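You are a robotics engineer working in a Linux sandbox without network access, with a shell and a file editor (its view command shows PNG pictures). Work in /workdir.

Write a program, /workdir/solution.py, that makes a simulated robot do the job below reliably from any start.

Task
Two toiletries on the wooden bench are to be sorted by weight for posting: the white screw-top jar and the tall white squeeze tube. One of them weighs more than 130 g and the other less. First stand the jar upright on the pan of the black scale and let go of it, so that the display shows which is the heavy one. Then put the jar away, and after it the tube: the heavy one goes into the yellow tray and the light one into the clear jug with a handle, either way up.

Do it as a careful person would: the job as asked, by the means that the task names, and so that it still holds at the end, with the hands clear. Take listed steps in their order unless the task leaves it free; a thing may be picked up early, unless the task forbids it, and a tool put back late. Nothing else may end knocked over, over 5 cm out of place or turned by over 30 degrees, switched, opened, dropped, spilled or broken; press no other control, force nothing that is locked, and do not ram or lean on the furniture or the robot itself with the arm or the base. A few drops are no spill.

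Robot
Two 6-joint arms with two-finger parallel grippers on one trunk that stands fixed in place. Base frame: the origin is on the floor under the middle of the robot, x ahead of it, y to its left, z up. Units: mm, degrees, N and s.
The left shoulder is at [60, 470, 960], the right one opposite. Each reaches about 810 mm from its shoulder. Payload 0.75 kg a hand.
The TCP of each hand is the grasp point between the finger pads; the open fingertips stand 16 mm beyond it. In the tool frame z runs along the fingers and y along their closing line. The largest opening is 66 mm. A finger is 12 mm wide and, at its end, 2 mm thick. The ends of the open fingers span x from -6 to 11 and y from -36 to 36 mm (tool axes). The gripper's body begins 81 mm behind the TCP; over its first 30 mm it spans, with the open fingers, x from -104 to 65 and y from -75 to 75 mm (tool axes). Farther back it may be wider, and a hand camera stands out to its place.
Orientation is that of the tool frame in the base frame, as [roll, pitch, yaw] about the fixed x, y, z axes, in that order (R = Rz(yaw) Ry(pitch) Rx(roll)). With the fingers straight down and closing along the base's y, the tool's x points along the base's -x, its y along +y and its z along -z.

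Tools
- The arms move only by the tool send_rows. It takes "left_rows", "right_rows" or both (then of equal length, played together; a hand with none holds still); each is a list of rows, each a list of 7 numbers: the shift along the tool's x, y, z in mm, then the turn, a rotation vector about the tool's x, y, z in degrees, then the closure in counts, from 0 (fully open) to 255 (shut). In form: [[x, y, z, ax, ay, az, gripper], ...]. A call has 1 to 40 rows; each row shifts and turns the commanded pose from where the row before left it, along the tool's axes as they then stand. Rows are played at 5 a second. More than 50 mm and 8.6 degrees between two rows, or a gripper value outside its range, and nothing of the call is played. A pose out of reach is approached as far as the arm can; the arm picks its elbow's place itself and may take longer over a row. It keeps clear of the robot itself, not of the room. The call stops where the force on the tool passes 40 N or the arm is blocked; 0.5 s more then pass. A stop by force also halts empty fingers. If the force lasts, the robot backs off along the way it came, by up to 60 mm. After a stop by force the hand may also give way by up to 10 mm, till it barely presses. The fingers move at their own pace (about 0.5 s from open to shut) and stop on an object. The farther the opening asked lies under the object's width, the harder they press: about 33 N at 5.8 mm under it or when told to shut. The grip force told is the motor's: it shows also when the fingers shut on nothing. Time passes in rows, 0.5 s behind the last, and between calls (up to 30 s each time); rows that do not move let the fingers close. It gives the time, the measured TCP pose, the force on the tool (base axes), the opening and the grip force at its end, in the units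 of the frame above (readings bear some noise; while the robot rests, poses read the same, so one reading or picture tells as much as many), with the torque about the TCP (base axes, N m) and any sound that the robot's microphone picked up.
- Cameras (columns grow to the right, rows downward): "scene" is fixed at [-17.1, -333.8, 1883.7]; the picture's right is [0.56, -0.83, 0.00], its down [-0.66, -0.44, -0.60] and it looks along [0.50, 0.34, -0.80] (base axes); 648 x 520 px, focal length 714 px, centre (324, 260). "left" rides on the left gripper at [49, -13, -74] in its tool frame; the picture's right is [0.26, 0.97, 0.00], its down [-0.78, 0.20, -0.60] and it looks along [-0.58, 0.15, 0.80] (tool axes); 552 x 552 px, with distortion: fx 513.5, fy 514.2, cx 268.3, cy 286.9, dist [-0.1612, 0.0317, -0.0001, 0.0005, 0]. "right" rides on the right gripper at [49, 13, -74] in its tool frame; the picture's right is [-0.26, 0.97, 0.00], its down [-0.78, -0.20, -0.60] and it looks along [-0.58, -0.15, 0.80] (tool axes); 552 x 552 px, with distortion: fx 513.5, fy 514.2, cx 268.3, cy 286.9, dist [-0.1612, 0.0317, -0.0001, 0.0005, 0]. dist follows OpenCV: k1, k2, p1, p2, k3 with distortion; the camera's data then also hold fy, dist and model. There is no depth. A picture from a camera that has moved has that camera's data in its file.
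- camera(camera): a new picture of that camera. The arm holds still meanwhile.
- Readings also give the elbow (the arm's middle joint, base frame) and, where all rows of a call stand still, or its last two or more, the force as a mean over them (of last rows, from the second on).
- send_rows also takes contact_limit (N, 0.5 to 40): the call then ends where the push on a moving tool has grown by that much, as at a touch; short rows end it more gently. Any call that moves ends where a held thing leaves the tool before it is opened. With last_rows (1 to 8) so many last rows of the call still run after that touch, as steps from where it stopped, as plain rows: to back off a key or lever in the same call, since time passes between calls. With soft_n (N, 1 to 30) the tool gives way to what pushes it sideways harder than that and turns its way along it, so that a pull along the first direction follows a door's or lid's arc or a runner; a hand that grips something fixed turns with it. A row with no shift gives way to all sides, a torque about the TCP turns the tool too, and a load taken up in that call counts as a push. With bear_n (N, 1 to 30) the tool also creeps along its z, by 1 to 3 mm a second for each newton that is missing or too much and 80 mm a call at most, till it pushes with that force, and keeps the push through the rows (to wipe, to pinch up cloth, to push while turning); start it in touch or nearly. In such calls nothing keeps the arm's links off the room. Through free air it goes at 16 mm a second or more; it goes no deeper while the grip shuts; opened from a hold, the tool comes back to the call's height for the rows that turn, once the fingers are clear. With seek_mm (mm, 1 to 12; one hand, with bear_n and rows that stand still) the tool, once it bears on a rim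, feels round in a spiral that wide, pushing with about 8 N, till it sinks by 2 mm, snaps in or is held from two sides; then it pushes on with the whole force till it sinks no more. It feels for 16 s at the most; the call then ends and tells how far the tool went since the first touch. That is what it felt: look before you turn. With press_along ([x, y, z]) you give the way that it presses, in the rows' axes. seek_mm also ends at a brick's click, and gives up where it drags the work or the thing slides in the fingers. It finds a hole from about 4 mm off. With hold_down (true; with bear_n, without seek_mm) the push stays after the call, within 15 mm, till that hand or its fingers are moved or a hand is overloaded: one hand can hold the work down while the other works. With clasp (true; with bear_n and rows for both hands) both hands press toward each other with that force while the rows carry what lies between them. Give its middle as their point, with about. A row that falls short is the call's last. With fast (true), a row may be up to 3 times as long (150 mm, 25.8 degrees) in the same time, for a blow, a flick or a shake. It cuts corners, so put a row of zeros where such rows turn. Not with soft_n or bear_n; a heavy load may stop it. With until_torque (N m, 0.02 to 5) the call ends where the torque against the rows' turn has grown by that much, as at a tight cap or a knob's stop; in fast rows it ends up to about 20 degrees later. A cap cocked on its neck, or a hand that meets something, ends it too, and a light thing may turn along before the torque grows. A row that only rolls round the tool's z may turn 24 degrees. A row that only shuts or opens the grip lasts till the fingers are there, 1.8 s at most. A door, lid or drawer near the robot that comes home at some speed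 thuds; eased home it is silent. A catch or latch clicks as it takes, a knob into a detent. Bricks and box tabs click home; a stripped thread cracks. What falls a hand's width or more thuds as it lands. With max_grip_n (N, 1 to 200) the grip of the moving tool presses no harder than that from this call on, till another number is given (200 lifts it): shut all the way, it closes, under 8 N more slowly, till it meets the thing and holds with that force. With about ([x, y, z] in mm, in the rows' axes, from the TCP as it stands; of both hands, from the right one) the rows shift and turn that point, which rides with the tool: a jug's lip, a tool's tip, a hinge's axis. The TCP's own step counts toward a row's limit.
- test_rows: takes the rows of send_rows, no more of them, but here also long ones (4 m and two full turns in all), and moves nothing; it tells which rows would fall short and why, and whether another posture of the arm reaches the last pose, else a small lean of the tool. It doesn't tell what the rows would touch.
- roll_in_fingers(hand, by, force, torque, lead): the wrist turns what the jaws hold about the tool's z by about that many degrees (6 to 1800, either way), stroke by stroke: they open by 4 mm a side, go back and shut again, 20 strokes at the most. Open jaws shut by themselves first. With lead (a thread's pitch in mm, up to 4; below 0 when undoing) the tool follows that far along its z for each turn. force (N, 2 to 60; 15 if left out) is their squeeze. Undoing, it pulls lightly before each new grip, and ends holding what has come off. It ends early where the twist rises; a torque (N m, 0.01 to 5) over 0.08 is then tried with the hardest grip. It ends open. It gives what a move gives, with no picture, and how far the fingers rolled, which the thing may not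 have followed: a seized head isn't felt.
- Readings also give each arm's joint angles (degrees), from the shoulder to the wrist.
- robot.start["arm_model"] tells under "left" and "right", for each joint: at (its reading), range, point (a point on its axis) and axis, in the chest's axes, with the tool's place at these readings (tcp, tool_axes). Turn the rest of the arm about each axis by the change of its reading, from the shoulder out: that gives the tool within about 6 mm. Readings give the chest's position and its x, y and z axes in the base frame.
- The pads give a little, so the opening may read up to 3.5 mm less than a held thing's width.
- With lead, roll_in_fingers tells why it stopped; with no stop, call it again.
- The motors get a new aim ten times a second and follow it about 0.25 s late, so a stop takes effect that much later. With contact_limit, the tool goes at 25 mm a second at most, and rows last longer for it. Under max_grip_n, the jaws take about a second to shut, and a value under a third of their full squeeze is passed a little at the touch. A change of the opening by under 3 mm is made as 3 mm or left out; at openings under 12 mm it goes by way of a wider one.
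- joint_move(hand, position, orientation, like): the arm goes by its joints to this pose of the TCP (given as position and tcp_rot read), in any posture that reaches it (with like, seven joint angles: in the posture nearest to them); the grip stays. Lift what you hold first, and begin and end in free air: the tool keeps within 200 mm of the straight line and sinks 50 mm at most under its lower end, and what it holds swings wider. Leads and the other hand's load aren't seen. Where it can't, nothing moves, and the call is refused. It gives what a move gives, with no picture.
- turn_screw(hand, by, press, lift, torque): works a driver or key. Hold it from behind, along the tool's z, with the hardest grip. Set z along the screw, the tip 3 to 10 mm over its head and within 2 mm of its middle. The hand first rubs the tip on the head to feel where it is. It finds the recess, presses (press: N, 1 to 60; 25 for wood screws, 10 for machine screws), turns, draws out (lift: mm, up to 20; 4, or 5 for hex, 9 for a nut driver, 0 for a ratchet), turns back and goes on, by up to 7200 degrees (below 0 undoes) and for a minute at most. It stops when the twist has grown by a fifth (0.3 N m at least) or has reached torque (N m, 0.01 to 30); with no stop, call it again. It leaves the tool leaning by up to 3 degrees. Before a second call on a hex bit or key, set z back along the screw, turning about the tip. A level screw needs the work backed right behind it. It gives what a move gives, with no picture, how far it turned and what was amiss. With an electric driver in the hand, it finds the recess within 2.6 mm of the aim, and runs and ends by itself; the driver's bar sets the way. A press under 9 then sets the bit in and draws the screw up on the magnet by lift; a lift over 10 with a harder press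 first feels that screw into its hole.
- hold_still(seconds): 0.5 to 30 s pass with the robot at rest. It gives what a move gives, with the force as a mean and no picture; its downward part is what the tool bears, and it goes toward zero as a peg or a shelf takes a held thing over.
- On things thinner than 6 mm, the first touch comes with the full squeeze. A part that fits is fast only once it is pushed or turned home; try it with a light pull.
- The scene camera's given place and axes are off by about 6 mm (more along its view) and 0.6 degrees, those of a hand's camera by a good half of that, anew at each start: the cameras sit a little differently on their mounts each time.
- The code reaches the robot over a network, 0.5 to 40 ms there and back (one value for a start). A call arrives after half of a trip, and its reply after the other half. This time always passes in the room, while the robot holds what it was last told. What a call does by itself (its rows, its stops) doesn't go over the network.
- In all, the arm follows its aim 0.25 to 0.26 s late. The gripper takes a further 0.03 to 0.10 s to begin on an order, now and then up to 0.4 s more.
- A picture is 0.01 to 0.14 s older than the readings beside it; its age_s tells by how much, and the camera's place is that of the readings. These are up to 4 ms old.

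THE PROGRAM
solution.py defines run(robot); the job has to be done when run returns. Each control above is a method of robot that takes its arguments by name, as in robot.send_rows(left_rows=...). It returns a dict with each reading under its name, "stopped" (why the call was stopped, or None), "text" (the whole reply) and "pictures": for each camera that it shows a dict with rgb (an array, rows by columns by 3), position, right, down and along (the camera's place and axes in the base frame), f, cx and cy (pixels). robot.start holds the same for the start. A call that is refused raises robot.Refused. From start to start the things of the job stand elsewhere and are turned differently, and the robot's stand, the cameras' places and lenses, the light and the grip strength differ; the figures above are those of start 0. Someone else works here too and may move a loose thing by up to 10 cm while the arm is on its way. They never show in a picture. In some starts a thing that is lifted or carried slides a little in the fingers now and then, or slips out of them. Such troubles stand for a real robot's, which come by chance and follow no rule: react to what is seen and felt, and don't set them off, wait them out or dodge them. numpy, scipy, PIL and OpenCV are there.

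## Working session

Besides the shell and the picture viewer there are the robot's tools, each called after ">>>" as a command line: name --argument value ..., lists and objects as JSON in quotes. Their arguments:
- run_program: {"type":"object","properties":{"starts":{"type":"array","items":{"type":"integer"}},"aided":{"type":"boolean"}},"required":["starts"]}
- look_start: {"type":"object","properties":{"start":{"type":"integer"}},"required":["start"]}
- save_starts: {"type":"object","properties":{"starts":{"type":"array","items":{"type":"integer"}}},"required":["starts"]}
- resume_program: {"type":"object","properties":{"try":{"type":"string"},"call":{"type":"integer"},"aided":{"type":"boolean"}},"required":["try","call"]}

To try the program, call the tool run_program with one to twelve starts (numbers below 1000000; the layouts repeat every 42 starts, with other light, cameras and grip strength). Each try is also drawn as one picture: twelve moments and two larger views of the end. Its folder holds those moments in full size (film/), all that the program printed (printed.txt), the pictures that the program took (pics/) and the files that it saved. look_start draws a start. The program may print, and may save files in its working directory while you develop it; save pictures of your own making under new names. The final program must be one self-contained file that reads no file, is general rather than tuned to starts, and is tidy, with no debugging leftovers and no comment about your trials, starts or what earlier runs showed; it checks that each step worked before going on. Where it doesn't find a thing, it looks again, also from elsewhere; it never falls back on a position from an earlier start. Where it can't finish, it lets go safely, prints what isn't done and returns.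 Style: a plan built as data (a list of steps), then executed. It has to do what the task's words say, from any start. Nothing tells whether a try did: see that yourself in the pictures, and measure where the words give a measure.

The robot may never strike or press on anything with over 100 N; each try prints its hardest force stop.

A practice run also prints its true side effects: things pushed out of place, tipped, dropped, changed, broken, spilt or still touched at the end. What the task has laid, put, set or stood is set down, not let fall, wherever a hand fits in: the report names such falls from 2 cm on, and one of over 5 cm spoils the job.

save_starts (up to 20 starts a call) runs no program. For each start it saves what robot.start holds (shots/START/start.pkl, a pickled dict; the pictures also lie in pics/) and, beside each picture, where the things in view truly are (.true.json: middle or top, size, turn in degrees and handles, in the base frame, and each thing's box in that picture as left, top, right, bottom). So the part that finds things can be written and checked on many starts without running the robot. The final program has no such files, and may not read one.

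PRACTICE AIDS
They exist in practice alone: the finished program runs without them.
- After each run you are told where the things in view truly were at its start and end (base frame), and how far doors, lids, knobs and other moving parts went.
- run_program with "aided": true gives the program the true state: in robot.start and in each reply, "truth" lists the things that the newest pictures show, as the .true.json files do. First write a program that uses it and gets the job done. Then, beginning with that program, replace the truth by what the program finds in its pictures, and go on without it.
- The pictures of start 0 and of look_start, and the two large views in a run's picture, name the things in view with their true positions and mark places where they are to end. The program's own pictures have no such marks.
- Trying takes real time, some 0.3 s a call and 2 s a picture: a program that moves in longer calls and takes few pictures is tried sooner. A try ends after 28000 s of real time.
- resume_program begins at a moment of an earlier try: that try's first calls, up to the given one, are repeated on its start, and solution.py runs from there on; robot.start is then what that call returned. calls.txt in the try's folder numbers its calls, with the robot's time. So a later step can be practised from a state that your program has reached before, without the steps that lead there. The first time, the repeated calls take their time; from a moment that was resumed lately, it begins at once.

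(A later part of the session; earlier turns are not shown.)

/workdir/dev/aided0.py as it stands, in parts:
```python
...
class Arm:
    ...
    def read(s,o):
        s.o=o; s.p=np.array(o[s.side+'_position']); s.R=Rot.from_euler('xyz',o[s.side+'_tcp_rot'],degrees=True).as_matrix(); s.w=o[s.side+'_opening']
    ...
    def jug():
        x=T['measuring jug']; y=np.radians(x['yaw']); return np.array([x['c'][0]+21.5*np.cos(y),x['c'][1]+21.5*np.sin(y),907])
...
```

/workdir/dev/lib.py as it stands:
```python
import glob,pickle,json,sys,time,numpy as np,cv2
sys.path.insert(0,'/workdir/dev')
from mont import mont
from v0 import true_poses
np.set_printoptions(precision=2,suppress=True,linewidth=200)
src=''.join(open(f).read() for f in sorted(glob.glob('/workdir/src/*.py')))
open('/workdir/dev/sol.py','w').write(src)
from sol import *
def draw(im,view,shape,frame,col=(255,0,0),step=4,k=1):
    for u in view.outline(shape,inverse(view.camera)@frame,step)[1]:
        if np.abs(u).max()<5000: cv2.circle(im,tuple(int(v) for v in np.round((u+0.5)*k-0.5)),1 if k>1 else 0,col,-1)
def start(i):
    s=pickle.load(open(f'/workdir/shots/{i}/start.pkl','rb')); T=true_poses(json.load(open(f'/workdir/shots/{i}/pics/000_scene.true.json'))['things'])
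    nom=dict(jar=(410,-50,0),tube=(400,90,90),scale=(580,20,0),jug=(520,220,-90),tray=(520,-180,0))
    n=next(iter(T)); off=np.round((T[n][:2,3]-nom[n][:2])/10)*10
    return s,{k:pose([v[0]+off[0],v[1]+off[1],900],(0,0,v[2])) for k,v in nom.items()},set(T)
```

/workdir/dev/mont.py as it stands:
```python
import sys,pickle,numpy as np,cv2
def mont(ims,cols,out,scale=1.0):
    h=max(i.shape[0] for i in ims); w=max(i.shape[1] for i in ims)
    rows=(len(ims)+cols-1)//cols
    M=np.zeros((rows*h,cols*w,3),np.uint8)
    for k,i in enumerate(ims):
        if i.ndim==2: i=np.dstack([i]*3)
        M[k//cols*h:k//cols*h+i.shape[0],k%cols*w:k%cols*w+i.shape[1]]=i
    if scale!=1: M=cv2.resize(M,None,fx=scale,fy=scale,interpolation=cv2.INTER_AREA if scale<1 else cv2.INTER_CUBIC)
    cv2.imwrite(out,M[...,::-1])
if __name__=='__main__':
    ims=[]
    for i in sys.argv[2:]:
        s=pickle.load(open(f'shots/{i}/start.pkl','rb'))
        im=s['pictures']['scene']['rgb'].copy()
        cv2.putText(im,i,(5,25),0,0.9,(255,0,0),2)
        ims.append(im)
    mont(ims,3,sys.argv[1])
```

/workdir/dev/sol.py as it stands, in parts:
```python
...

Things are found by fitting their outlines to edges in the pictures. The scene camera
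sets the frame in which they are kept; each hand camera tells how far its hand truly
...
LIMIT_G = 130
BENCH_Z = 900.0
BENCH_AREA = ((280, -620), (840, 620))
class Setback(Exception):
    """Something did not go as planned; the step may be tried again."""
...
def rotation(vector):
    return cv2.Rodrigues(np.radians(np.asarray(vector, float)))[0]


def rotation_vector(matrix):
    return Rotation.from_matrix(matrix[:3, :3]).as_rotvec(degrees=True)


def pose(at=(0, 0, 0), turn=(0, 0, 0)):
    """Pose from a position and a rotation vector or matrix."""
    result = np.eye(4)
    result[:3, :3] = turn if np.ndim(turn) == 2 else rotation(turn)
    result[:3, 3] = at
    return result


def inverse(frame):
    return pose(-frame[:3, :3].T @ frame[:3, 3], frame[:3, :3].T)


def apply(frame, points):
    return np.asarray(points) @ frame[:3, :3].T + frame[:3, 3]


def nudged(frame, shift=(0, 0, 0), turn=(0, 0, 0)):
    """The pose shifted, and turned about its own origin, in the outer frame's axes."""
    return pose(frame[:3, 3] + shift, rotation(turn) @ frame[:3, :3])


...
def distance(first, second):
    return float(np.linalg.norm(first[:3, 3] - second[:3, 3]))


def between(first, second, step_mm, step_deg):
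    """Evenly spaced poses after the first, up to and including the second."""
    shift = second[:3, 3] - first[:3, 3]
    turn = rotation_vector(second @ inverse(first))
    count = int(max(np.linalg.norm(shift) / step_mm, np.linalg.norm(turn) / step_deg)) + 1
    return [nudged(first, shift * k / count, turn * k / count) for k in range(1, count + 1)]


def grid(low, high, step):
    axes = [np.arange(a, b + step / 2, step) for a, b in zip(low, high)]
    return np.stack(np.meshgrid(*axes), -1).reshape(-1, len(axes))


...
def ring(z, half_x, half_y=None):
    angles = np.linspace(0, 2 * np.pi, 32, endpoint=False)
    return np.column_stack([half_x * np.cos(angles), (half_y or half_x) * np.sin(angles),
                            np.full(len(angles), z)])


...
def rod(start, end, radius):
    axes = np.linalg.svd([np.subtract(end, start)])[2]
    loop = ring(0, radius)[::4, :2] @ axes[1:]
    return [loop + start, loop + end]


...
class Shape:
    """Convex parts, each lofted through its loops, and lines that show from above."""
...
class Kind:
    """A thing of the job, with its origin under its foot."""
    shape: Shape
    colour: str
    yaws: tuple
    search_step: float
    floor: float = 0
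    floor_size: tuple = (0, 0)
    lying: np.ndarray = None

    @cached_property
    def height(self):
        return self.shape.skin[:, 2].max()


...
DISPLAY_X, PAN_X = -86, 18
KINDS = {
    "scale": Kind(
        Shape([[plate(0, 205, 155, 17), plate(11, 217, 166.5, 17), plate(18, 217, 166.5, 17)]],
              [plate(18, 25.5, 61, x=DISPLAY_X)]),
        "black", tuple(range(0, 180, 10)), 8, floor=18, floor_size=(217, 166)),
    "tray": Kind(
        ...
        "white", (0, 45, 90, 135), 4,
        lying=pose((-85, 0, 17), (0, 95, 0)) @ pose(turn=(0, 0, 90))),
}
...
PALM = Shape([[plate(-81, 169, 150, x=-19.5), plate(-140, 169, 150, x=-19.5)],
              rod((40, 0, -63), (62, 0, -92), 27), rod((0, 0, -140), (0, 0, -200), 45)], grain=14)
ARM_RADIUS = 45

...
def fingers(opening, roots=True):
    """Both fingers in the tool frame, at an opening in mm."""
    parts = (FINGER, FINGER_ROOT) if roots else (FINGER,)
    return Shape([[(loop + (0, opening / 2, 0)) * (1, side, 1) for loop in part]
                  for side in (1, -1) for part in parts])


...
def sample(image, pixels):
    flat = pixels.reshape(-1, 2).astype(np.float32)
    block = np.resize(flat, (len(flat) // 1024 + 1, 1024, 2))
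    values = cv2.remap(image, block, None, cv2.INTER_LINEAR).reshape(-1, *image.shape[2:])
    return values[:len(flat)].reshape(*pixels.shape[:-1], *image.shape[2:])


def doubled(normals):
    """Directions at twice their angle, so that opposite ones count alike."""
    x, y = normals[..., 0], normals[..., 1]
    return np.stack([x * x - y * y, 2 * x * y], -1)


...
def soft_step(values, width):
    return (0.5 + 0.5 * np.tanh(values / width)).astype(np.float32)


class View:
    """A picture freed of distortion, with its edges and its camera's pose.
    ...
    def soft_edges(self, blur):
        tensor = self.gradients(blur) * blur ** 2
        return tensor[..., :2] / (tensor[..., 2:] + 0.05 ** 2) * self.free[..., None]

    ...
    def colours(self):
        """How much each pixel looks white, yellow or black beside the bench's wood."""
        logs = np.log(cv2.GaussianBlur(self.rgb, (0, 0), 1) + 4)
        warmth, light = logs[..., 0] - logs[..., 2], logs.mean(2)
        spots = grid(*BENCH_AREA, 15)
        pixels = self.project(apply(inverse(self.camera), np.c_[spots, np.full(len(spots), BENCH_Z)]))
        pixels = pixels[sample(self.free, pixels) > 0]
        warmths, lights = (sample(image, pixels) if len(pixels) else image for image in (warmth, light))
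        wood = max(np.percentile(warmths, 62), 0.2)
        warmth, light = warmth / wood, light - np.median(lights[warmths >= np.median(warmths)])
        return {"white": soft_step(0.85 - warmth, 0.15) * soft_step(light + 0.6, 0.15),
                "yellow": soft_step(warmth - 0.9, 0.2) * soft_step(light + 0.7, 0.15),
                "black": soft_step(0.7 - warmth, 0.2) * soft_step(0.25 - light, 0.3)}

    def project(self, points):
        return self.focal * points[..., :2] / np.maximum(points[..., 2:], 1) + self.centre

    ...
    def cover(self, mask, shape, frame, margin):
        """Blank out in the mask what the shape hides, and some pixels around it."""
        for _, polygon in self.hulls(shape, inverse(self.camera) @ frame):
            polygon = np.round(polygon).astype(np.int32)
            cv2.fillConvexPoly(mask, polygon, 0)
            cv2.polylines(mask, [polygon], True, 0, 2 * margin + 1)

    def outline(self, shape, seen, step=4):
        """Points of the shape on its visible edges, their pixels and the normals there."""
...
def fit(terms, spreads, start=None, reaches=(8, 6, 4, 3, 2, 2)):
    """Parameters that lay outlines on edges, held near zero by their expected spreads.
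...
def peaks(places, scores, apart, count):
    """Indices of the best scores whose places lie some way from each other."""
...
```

View /workdir/dev/m1.png

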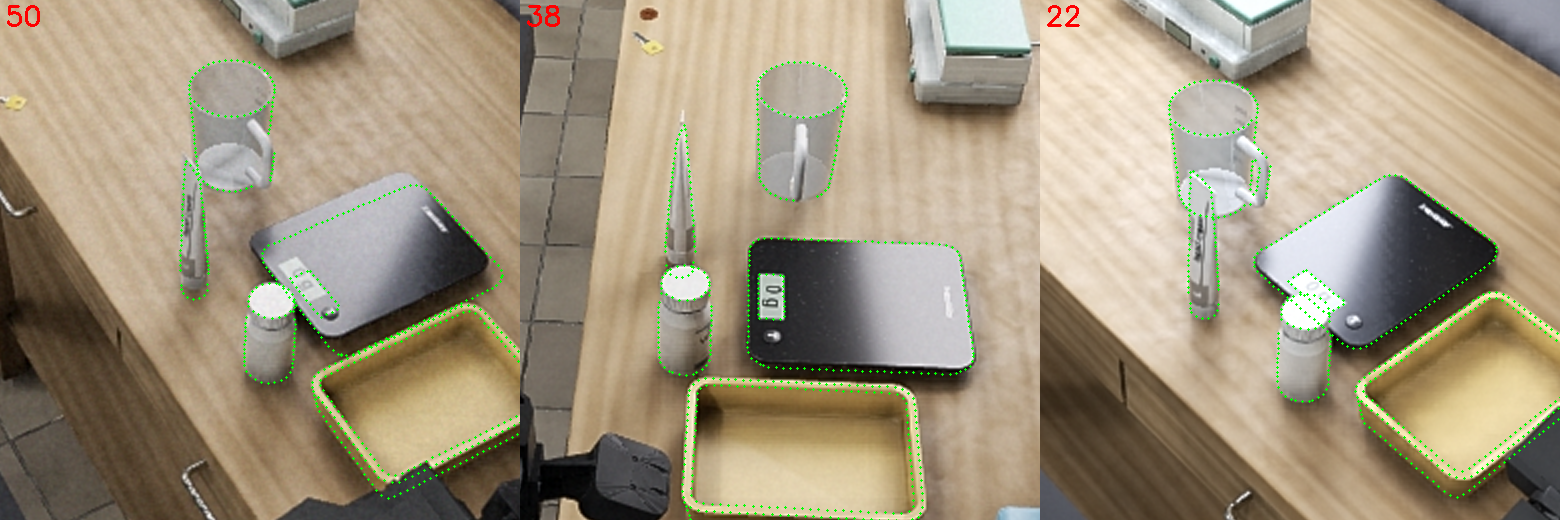

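```bash
cd /workdir; df -h . | tail -1; ls runs/005_start5/pics | head -8; head -8 runs/005_start5/calls.txt | cut -c1-200
python3 - <<'E'
p='src/30_view.py'; s=open(p).read()
s=s.replace('''"black": soft_step(0.7 - warmth, 0.2) * soft_step(0.25 - light, 0.3)}''','''"black": soft_step(0.75 - warmth, 0.2) * (0.6 + 0.4 * soft_step(-light, 0.3))}''')
open(p,'w').write(s)
p='src/20_shapes.py'; s=open(p).read()
s=s.replace('''    floor_size: tuple = (0, 0)
    lying: np.ndarray = None
''','''    floor_size: tuple = (0, 0)
    lying: np.ndarray = None
    upended: np.ndarray = None
''').replace('''        lying=pose((-85, 0, 17), (0, 95, 0)) @ pose(turn=(0, 0, 90))),''','''        lying=pose((-85, 0, 17), (0, 95, 0)) @ pose(turn=(0, 0, 90)),
        upended=pose((0, 0, 180), (180, 0, 0))),''')
open(p,'w').write(s)
E
cat > src/40_bench.py <<'E'
# ---------------------------------------------------------------- finding things

FOUND = 0.5


def is_upright(frame):
    return frame[2, 2] > 0.97


def rosette(*radii):
    """The middle and eight spots on a circle of each radius."""
    return np.vstack([np.zeros((1, 3))] + [ring(0, radius)[::4] for radius in radii])


@dataclass
class Sighting:
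    frame: np.ndarray
    support: float
    visible: float
    likeness: float

    @property
    def score(self):
        return self.support * self.visible ** 0.25 * min(1.0, 0.3 + self.likeness)


def best_of(sightings):
    return max(sightings, key=lambda s: s.score, default=Sighting(None, 0, 0, 0))


class Bench:
    """Where the things of the job were last seen; a thing in a hand is left out."""

    def __init__(self):
        self.frames = {}
        self.first_view = None
        self.first_frames = {}

    def middle(self, name):
        return apply(self.frames[name], KINDS[name].shape.middle)

    def over(self, holder, spots):
        """Which of these spots (x, y) lie over the floor of the scale, the tray or the jug."""
        frame = self.frames[holder]
        local = (spots - frame[:2, 3]) @ frame[:2, :2]
        return (np.abs(local) < np.array(KINDS[holder].floor_size) / 2).all(-1)

    def holds(self, holder, name):
        """Whether the thing stands on the scale's pan, or is in the tray or the jug."""
        if holder == "scale":
            on_pan = apply(inverse(self.frames[holder]), self.frames[name][:3, 3])[:2] - (PAN_X, 0)
            return is_upright(self.frames[name]) and np.abs(on_pan).max() < 52
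        return bool(self.over(holder, self.middle(name)[:2]))

    def ground(self, name, spots):
        """Height of what the thing would rest on at these spots."""
        heights = np.full(len(spots), BENCH_Z)
        if KINDS[name].lying is not None:
            for holder in self.frames:
                heights[self.over(holder, spots)] = BENCH_Z + KINDS[holder].floor
        return heights

    def obstacles(self, without=None):
        return cKDTree(np.vstack([apply(frame, KINDS[name].shape.skin)
                                  for name, frame in self.frames.items() if name != without]
                                 + [np.zeros((1, 3))]))

    def unhidden(self, view, name, frame):
        """The view's free pixels, less those where other things stand in front of this one."""
        free = view.free.copy()
        eye, middle = view.camera[:2, 3], apply(frame, KINDS[name].shape.middle)[:2]
        for other, other_frame in self.frames.items():
            if other == name or KINDS[other].height < 50 or self.over(other, middle):
                continue
            nearer = np.linalg.norm(self.middle(other)[:2] - eye) < np.linalg.norm(middle - eye)
            if nearer or KINDS[name].height < 50:
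                view.cover(free, KINDS[other].shape, other_frame, 1)
        return free

    def judge(self, view, name, frame):
        kind, free = KINDS[name], self.unhidden(view, name, frame)
        seen = inverse(view.camera) @ frame
        support, visible = view.support(kind.shape, seen, free)
        inner = view.project(apply(seen, 0.75 * kind.shape.skin[::7] + 0.25 * kind.shape.middle))
        inner = inner[sample(free, inner) > 0]
        likeness = sample(view.colours[kind.colour], inner).mean() if len(inner) else 0
        return Sighting(frame, support, visible, float(likeness))

    def refine(self, view, name, frame):
        """Move a guessed pose until the outline lies on the picture's edges."""
        shape, to_camera = KINDS[name].shape, inverse(view.camera)
        middle = apply(frame, shape.middle)
        zoom = max(1, round(view.focal / np.linalg.norm(middle - view.camera[:3, 3])))
        lean = 0.01 if frame[2, 2] > 0.9999 else 3

        def moved(x):
            return pose(middle + (x[0], x[1], 0), x[2:]) @ pose(-middle) @ frame

        terms = [(view, shape, lambda x: to_camera @ moved(x), self.unhidden(view, name, frame))]
        change = fit(terms, (10, 10, lean, lean, 15), reaches=(5 * zoom, 4 * zoom, 3 * zoom, 2, 2))
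        return self.judge(view, name, moved(change * (1, 1, lean > 1, lean > 1, 1)))

    def best_turned(self, view, name, frame):
        """The pose turned about the vertical to where it fits the picture best."""
        free, to_camera = self.unhidden(view, name, frame), inverse(view.camera)
        turned = [nudged(frame, turn=(0, 0, yaw)) for yaw in range(0, 360, 10)]
        return max(turned, key=lambda f: view.support(KINDS[name].shape, to_camera @ f, free)[0])

    def sweep(self, view, name, area, rests):
        """The likeliest poses of a thing anywhere in the area, in any of these resting poses."""
        kind, to_camera = KINDS[name], inverse(view.camera)
        spots = grid(*area, kind.search_step)
        spots = np.c_[spots, self.ground(name, spots)]
        middles = apply(to_camera, spots + (0, 0, apply(rests[0], kind.shape.middle)[2]))
        colour = view.colours[kind.colour] * view.free
        keep = sample(cv2.blur(colour, (15, 15)), view.project(middles)) > 0.2
        if not keep.any():
            return []
        spots = spots[keep]
        step_px = kind.search_step * view.focal / np.median(middles[keep, 2])
        edges = view.soft_edges(np.clip(0.6 * step_px, 1.2, 8))
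        scores = np.zeros((len(spots), len(rests)))
        tiles = np.unique(spots[:, :2] // 120, axis=0, return_inverse=True)[1].ravel()
        for tile, (k, rest) in product(range(tiles.max() + 1), enumerate(rests)):
            members = spots[tiles == tile]
            seen = to_camera @ pose(members.mean(0)) @ rest
            points, _, normals = view.outline(kind.shape, seen, 2 * kind.search_step)
            if len(points):
                shifts = ((members - members.mean(0)) @ to_camera[:3, :3].T)[:, None]
                inner = 0.6 * points[::4] + 0.4 * kind.shape.middle
                likeness = sample(colour, view.project(apply(seen, inner) + shifts)).mean(1)
                rim = sample(edges, view.project(apply(seen, points) + shifts))
                support = (rim * doubled(normals)).sum(2).mean(1)
                scores[tiles == tile, k] = support * np.minimum(1, 0.3 + likeness)
        return [pose(spots[i]) @ rests[scores[i].argmax()]
                for i in peaks(spots, scores.max(1), 16, 8)]

    def leaning_in_jug(self, view, name):
        """The likeliest poses of the tube leaning in the jug, either way up."""
        kind, guesses = KINDS[name], []
        floor = self.frames["jug"][:3, 3] + (0, 0, KINDS["jug"].floor)
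        for foot, top, yaw, end in product(rosette(20), rosette(30), kind.yaws,
                                           (np.eye(4), kind.upended)):
            lean = np.degrees(np.cross((0, 0, 1), top - foot) / 125) + (0.9, 0, 0)
            guesses.append(pose(floor + foot, lean) @ pose(turn=(0, 0, yaw)) @ end)
        to_camera = inverse(view.camera)
        guesses.sort(key=lambda f: -view.support(kind.shape, to_camera @ f, view.free)[0])
        return guesses[:6]

    def is_plausible(self, name, sighting):
        """Not inside another thing, and not something that was there from the start."""
        points = apply(sighting.frame, KINDS[name].shape.skin[::3])
        points = points[points[:, 2] > points[:, 2].min() + 10]
        gaps = self.obstacles(without=name).query(points, distance_upper_bound=4)[0]
        if np.isfinite(gaps).mean() > 0.08:
            return False
        if name not in self.first_frames or distance(sighting.frame, self.first_frames[name]) < 25:
            return True
        return self.judge(self.first_view, name, sighting.frame).score < sighting.score - 0.15

    def search(self, view, name):
        """The best sighting anywhere on the bench: standing, or else fallen over."""
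        kind = KINDS[name]

        def refined(guesses):
            sightings = sorted((self.refine(view, name, guess) for guess in guesses),
                               key=lambda s: -s.score)
            return [s for s in sightings[:5] if self.is_plausible(name, s)]

        standing = [pose(turn=(0, 0, yaw)) for yaw in kind.yaws]
        best = best_of(self.refine(view, name, self.best_turned(view, name, s.frame))
                       for s in refined(self.sweep(view, name, BENCH_AREA, standing))[:3])
        if best.score < 0.7 and kind.lying is not None and name in self.first_frames:
            lying = [pose(turn=(0, 0, yaw)) @ kind.lying for yaw in range(0, 360, 12)]
            best = best_of([best, *refined(self.sweep(view, name, BENCH_AREA, lying))])
            if kind.upended is not None and "jug" in self.frames:
                best = best_of([best, *refined(self.leaning_in_jug(view, name))])
        return best

    def update(self, view, name):
        """Look for a thing; tell whether it is "still", "moved", "hidden" or "lost"."""
        old = self.frames.get(name)
        stay = best_of([] if old is None else [self.refine(view, name, old)])
        if old is not None and stay.visible < 0.25:
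            return "hidden"
        best = stay
        if stay.support < 0.6 or stay.likeness < 0.4:
            found = self.search(view, name)
            if found.score > max(FOUND, stay.score + 0.1):
                best = found
        if best.support < 0.42 or best.likeness < 0.3:
            return "lost"
        skin = KINDS[name].shape.skin
        if old is not None and best is stay and np.abs(apply(best.frame, skin).mean(0)
                                                       - apply(old, skin).mean(0)).max() < 6:
            return "still"
        self.frames[name] = best.frame
        return "moved"


E
python3 - <<'E'
f=open('/workdir/dev/font.txt').read().split('\n')
a='\n'.join(f[:15]); b='\n'.join(f[20:39])
open('/workdir/src/45_display.py','w').write('''# ---------------------------------------------------------------- the scale's display

LETTERING = {"012345": """
%s
""", "6789g": """
%s
"""}
DISPLAY_HALF = (10.5, 28.5)
DISPLAY_SLACK = 5


def glyph(letter):
    """Ink of one letter of the display, at two pixels to the mm."""
    letters = next(key for key in LETTERING if letter in key)
    rows = [row.split()[letters.index(letter)] for row in LETTERING[letters].strip().splitlines()]
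    ink = np.zeros((19, 11), np.float32)
    ink[:len(rows)] = [[".+#".index(mark) / 2 for mark in row] for row in rows]
    return cv2.resize(ink, None, fx=2, fy=2)


@lru_cache(maxsize=None)
def display_faces():
    """The display's ink for each weight from 0 to 999 g."""
    glyphs = {letter: glyph(letter) for letter in "0123456789g"}
    glyphs[" "] = np.zeros((38, 12), np.float32)
    height, width = (round(4 * half) for half in DISPLAY_HALF)
    faces = []
    for grams in range(1000):
        text = np.hstack([glyphs[letter] for letter in f"{grams} g"])
        size = 1.025 if grams > 99 else 1.08
        placing = np.array([[size, 0, (width - size * text.shape[1]) / 2 - 0.5],
                            [0, size, (height - size * text.shape[0]) / 2]])
        faces.append(cv2.warpAffine(text, placing, (width, height)))
    return faces


def standardised(images):
    rows = np.array([image.ravel() for image in images])
    rows -= rows.mean(1, keepdims=True)
    return rows / (np.linalg.norm(rows, axis=1, keepdims=True) + 1e-6)


def read_display(view, scale, free):
    """The grams shown, or None unless it is clear on which side of the limit they are."""
    height, width = display_faces()[0].shape
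    down, right = np.mgrid[:height + 2 * DISPLAY_SLACK, :width + 2 * DISPLAY_SLACK] / 2
    face = np.dstack([DISPLAY_X + down.mean() - down, right.mean() - right,
                      np.full(down.shape, KINDS["scale"].floor)])
    pixels = view.project(apply(inverse(view.camera) @ scale, face))
    if sample(free, pixels).mean() < 0.97:
        return None
    light = sample(view.rgb.mean(2), pixels)
    blurs = [np.hypot(0.6, 0.75 / np.linalg.norm(np.diff(pixels, axis=axis), axis=2).mean())
             for axis in (1, 0)]

    def sharpened(image):
        return image - cv2.GaussianBlur(image, (0, 0), 9, borderType=cv2.BORDER_REFLECT)

    shown = standardised(sharpened(-light[y:y + height, x:x + width])
                         for y, x in np.ndindex(2 * DISPLAY_SLACK + 1, 2 * DISPLAY_SLACK + 1))
    known = standardised(sharpened(cv2.GaussianBlur(ink, (0, 0), blurs[0], sigmaY=blurs[1]))
                         for ink in display_faces())
    misfit = 1 - (known @ shown.T).max(1)
    grams = int(misfit.argmin())
    rival = misfit[:LIMIT_G + 1].min() if grams > LIMIT_G else misfit[LIMIT_G + 1:].min()
    is_clear = misfit[grams] < 0.2 and rival > 1.25 * misfit[grams] + 0.015
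    return grams if is_clear else None


'''%(a,b))
E
cat > src/50_arm.py <<'E'
# ---------------------------------------------------------------- the arms

UPPER_ARM, FOREARM, WRIST = 305.9, 300.0, 199.8
# Waist, shoulder, elbow, forearm roll, wrist bend, hand roll. The elbow stays bent,
# since near full stretch the joints' friction reads as a large force on the tool.
JOINT_RANGES = np.array([(-120, -60, 29, -135, 9, -165), (120, 78, 135, 135, 121, 165)])
EASY_STRETCH = 574
PARK_JOINTS = np.array([65, -8, 80, 0, 108, 0])


def facing(heading, tilt):
    """Tool axes with the fingers tilted from straight down toward a heading."""
    return rotation((0, 0, heading)) @ rotation((0, 180 - tilt, 0))


def joint_lag(joints, forward, loaded):
    """How far each joint rests from its command, after turning forward or back."""
    shoulder, forearm, hand = np.radians(np.cumsum(joints[[1, 2, 4]]))
    elbow_lever = FOREARM * np.sin(forearm) + WRIST * np.sin(hand)
    levers = np.array([0, UPPER_ARM * np.sin(shoulder) + elbow_lever, elbow_lever, 0, 0, 0]) / 500
    lag = np.where(forward, (-0.22, -0.15, -0.5, -0.4, -0.2, -0.4), (0.22, 0, 0.65, 0.4, 0.5, 0.4))
    lag[1] += 0 if forward[1] else 2.3 * levers[1]
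    return lag + 0.25 * levers * loaded


class Arm:
    """One arm. `hand` is where the tool truly is: its reading, set right by the camera."""

    def __init__(self, robot, side):
        self.robot, self.side = robot, side
        outward = 1 if side == "left" else -1
        self.shoulder = np.array([60.0, 470.0 * outward, 960.0])
        self.park_joints = PARK_JOINTS * (outward, 1, 1, 1, 1, 1)
        self.shift, self.twist, self.is_registered = np.zeros(3), np.eye(3), False
        self.closure, self.cargo, self.in_hand = 0, None, None
        self.forward = np.ones(6, bool)
        self.learned_lag = np.zeros((2, 6))
        self.take_readings(robot.start)
        self.command = self.reading
        view = View(robot.start["pictures"][side])
        self.given_mount = inverse(self.reading) @ view.camera
        self.mount = self.fit_mount(view)

    def take_readings(self, reply):
        turn = Rotation.from_euler("xyz", reply[f"{self.side}_tcp_rot"], degrees=True)
        self.reading = pose(reply[f"{self.side}_position"], turn.as_matrix())
        self.opening = reply[f"{self.side}_opening"]

    def fit_mount(self, view):
        """The camera's place on the hand, from where the fingers show in its picture."""
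        def mount(x):
            return self.given_mount @ pose(x[:3], x[3:])
        terms = [(view, fingers(self.opening, False), lambda x: inverse(mount(x)), view.free)]
        return mount(fit(terms, (3, 3, 3, 0.35, 0.35, 0.35), reaches=(40, 30, 20, 12, 8, 5, 3)))

    def corrected(self, reading):
        return pose(self.shift) @ reading @ pose(turn=self.twist)

    @property
    def hand(self):
        return self.corrected(self.reading)

    def joints_for(self, hands):
        """Joint angles that put the hand at a pose, or at each pose of a stack."""
        tools = pose(-self.shift) @ np.asarray(hands) @ pose(turn=self.twist.T)
        x, y, z = np.moveaxis(tools[..., :3, 3] - WRIST * tools[..., :3, 2] - self.shoulder, -1, 0)
        cosine = (x * x + y * y + z * z - UPPER_ARM ** 2 - FOREARM ** 2) / (2 * UPPER_ARM * FOREARM)
        waist, elbow = np.arctan2(y, x), np.arccos(np.clip(cosine, -1, 1))
        shoulder = np.arctan2(np.hypot(x, y), z) - np.arctan2(
            FOREARM * np.sin(elbow), UPPER_ARM + FOREARM * np.cos(elbow))
        forearm = Rotation.from_euler("ZY", np.stack([waist, shoulder + elbow], -1)).as_matrix()
        wrist = np.swapaxes(forearm, -1, -2) @ tools[..., :3, :3]
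        return np.degrees(np.stack([
            waist, shoulder, elbow, np.arctan2(wrist[..., 1, 2], wrist[..., 0, 2]),
            np.arccos(np.clip(wrist[..., 2, 2], -1, 1)),
            np.arctan2(wrist[..., 2, 1], -wrist[..., 2, 0])], -1))

    def links(self, joints):
        """The elbow, the wrist and the tool's pose as the motors would read them."""
        upper = rotation((0, 0, joints[0])) @ rotation((0, joints[1], 0))
        lower = upper @ rotation((0, joints[2], 0))
        tool = lower @ Rotation.from_euler("ZYZ", joints[3:], degrees=True).as_matrix()
        elbow = self.shoulder + UPPER_ARM * upper[:, 2]
        wrist = elbow + FOREARM * lower[:, 2]
        return elbow, wrist, pose(wrist + WRIST * tool[:, 2], tool)

    def hand_at(self, joints):
        return self.corrected(self.links(joints)[2])

    def strain(self, hands):
        """A cost for each pose that grows toward the joints' limits and is infinite beyond."""
        joints = self.joints_for(hands)
        cost = ((np.maximum(44 - joints[..., 2], 0) / 8) ** 2
                + (np.maximum(22 - joints[..., 4], 0) / 10) ** 2
                + (joints[..., 3] / 90) ** 2 + (joints[..., 5] / 90) ** 2)
        is_within = ((joints > JOINT_RANGES[0]) & (joints < JOINT_RANGES[1])).all(-1)
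        return np.where(is_within, cost, np.inf)

    def heading_to(self, point):
        return np.degrees(np.arctan2(point[1] - self.shoulder[1], point[0] - self.shoulder[0]))

    def lifted(self, hand, height):
        """The pose raised, and drawn in as far as needed to stay in easy reach."""
        wrist = self.links(self.joints_for(hand))[1] - self.shoulder
        stretch, radius = max(np.linalg.norm(wrist), EASY_STRETCH), np.hypot(*wrist[:2])
        allowed = np.sqrt(max(stretch ** 2 - (wrist[2] + height) ** 2, 0))
        return nudged(hand, (*(wrist[:2] * min(allowed / radius - 1, 0)), height))

    def swing(self, start, end, step):
        """Poses from one to the other, with each joint turning one way only."""
        first, last = self.joints_for(start), self.joints_for(end)
        count = int(max(distance(start, end), 4 * np.abs(last - first).max()) / step) + 1
        return [self.hand_at(joints) for joints in np.linspace(first, last, count + 1)[1:]]

    def send(self, rows, **options):
        for first in range(0, len(rows), 40):
            reply = self.robot.send_rows(**{f"{self.side}_rows": rows[first:first + 40]}, **options)
            self.take_readings(reply)
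            if reply["stopped"]:
                self.command = self.reading
                raise Setback(f"the {self.side} arm {reply['stopped']}")

    def follow(self, hands, learn=True):
        """Move through the poses, commanding each joint ahead by its lag."""
        rows = []
        start = turning_points = self.joints_for(self.hand)
        for joints in self.joints_for(hands):
            advance = np.where(self.forward, 1, -1) * (joints - turning_points)
            self.forward = self.forward ^ (advance < -0.3)
            turning_points = np.where((advance > 0) | (advance < -0.3), joints, turning_points)
            lag = joint_lag(joints, self.forward, self.cargo is not None)
            lag += self.learned_lag[self.forward.astype(int), range(6)]
            for command in between(self.command, self.links(joints - lag)[2], 45, 8):
                step = inverse(self.command) @ command
                rows.append([*step[:3, 3].tolist(), *rotation_vector(step).tolist(), self.closure])
                self.command = command
        self.send(rows)
        if learn:
            miss = (self.joints_for(self.hand) - joints) * (np.abs(turning_points - start) > 0.1)
            self.learned_lag[self.forward.astype(int), range(6)] += 0.9 * miss
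            self.learned_lag = np.clip(self.learned_lag, -1.5, 1.5)

    def go_straight(self, goal, step, tolerance=None):
        """Move along a line; with a tolerance, make up for what is still missing."""
        self.follow(between(self.hand, goal, step, 3))
        for _ in range(3):
            if tolerance is None or distance(self.hand, goal) < tolerance:
                break
            self.follow([goal])

    def set_opening(self, opening):
        self.closure = round(255 * (1 - opening / FULL_OPENING))
        self.send([[0] * 6 + [self.closure]] * 2)

    def body(self):
        """The arm's shapes and their poses, to be blanked out of the scene picture."""
        elbow, wrist, _ = self.links(self.joints_for(self.hand))
        links = Shape([rod(self.shoulder, elbow, 60), rod(elbow, wrist, ARM_RADIUS)])
        parts = [(links, pose(self.shift)), (PALM, self.hand), (fingers(round(self.opening)), self.hand)]
        if self.cargo:
            parts.append((KINDS[self.cargo].shape, self.hand @ self.in_hand))
        return parts


E
sed -i 's/^ARM_RADIUS = 45/ARM_RADIUS = 45\nFULL_OPENING = 66/' src/20_shapes.py
cat > dev/o1.py <<'E'
from lib import *
import sol,collections
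src=open('/workdir/dev/sol.py').read()
exec(src[src.index('def read_display'):src.index('# ---------------------------------------------------------------- the arms')].replace('return grams if is_clear else None','return grams,round(float(misfit[grams]),3),round(float(rival),3),bool(is_clear)'))
for f in sorted(glob.glob('/workdir/runs/005*/log.pkl')):
    LOG,MOV=pickle.load(open(f,'rb'))
    for L in LOG:
        if L['tag']=='display' and L['cam']=='scene':
            v=View(L['pic']); b=Bench(); b.update(v,'scale'); t=time.time(); print(f[-20:-8],read_display(v,b.frames['scale'],v.free),round(time.time()-t,2))
c=[]
for i in range(0,60,2):
    s,T,vis=start(i); v=View(s['pictures']['scene']); b=Bench(); r=b.update(v,'scale'); c.append((i,)+read_display(v,b.frames['scale'],v.free) if r=='moved' else (i,r))
print(c)
print(collections.Counter(tuple(start(i)[1]['jar'][:2,3]-(410,-50)) for i in range(42)))
E
cd dev; python3 o1.py
```

```text
/dev/vda        252G  2.1G   80G   3% /
000_left.json
000_left.png
000_right.json
000_right.png
000_scene.json
000_scene.png
003_right.json
003_right.png
1 3.0 s send_rows
2 4.5 s send_rows
3 4.5 s camera
4 4.5 s camera
5 5.5 s send_rows
6 6.2 s send_rows
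7 6.2 s camera
8 7.5 s send_rows
s/005_start2 (161, 0.142, 0.16, False) 0.24
s/005_start4 (161, 0.165, 0.167, False) 0.16
s/005_start5 (161, 0.138, 0.159, False) 0.16
s/005_start6 (161, 0.165, 0.173, False) 0.2
s/005_start7 (161, 0.589, 0.606, False) 0.16
[(0, 0, 0.112, 0.74, True), (2, 0, 0.147, 0.768, True), (4, 0, 0.181, 0.757, True), (6, 0, 0.178, 0.765, True), (8, 0, 0.204, 0.778, False), (10, 0, 0.093, 0.752, True), (12, 0, 0.153, 0.8, True), (14, 0, 0.2, 0.785, False), (16, 0, 0.139, 0.776, True), (18, 0, 0.231, 0.776, False), (20, 0, 0.208, 0.789, False), (22, 0, 0.24, 0.74, False), (24, 0, 0.215, 0.747, False), (26, 0, 0.161, 0.749, True), (28, 0, 0.182, 0.783, True), (30, 0, 0.317, 0.827, False), (32, 697, 0.863, 0.88, False), (34, 0, 0.272, 0.823, False), (36, 70, 0.381, 0.737, False), (38, 0, 0.219, 0.805, False), (40, 0, 0.167, 0.735, True), (42, 0, 0.124, 0.772, True), (44, 0, 0.121, 0.793, True), (46, 0, 0.133, 0.788, True), (48, 0, 0.169, 0.81, True), (50, 0, 0.162, 0.84, True), (52, 0, 0.143, 0.776, True), (54, 0, 0.191, 0.819, True), (56, 0, 0.176, 0.765, True), (58, 0, 0.111, 0.827, True)]
Counter({(np.float64(0.0), np.float64(0.0)): 25, (np.float64(0.0), np.float64(-50.0)): 5, (np.float64(50.0), np.float64(50.0)): 4, (np.float64(50.0), np.float64(0.0)): 3, (np.float64(0.0), np.float64(-100.0)): 2, (np.float64(0.0), np.float64(50.0)): 2, (np.float64(50.0), np.float64(-50.0)): 1})
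```

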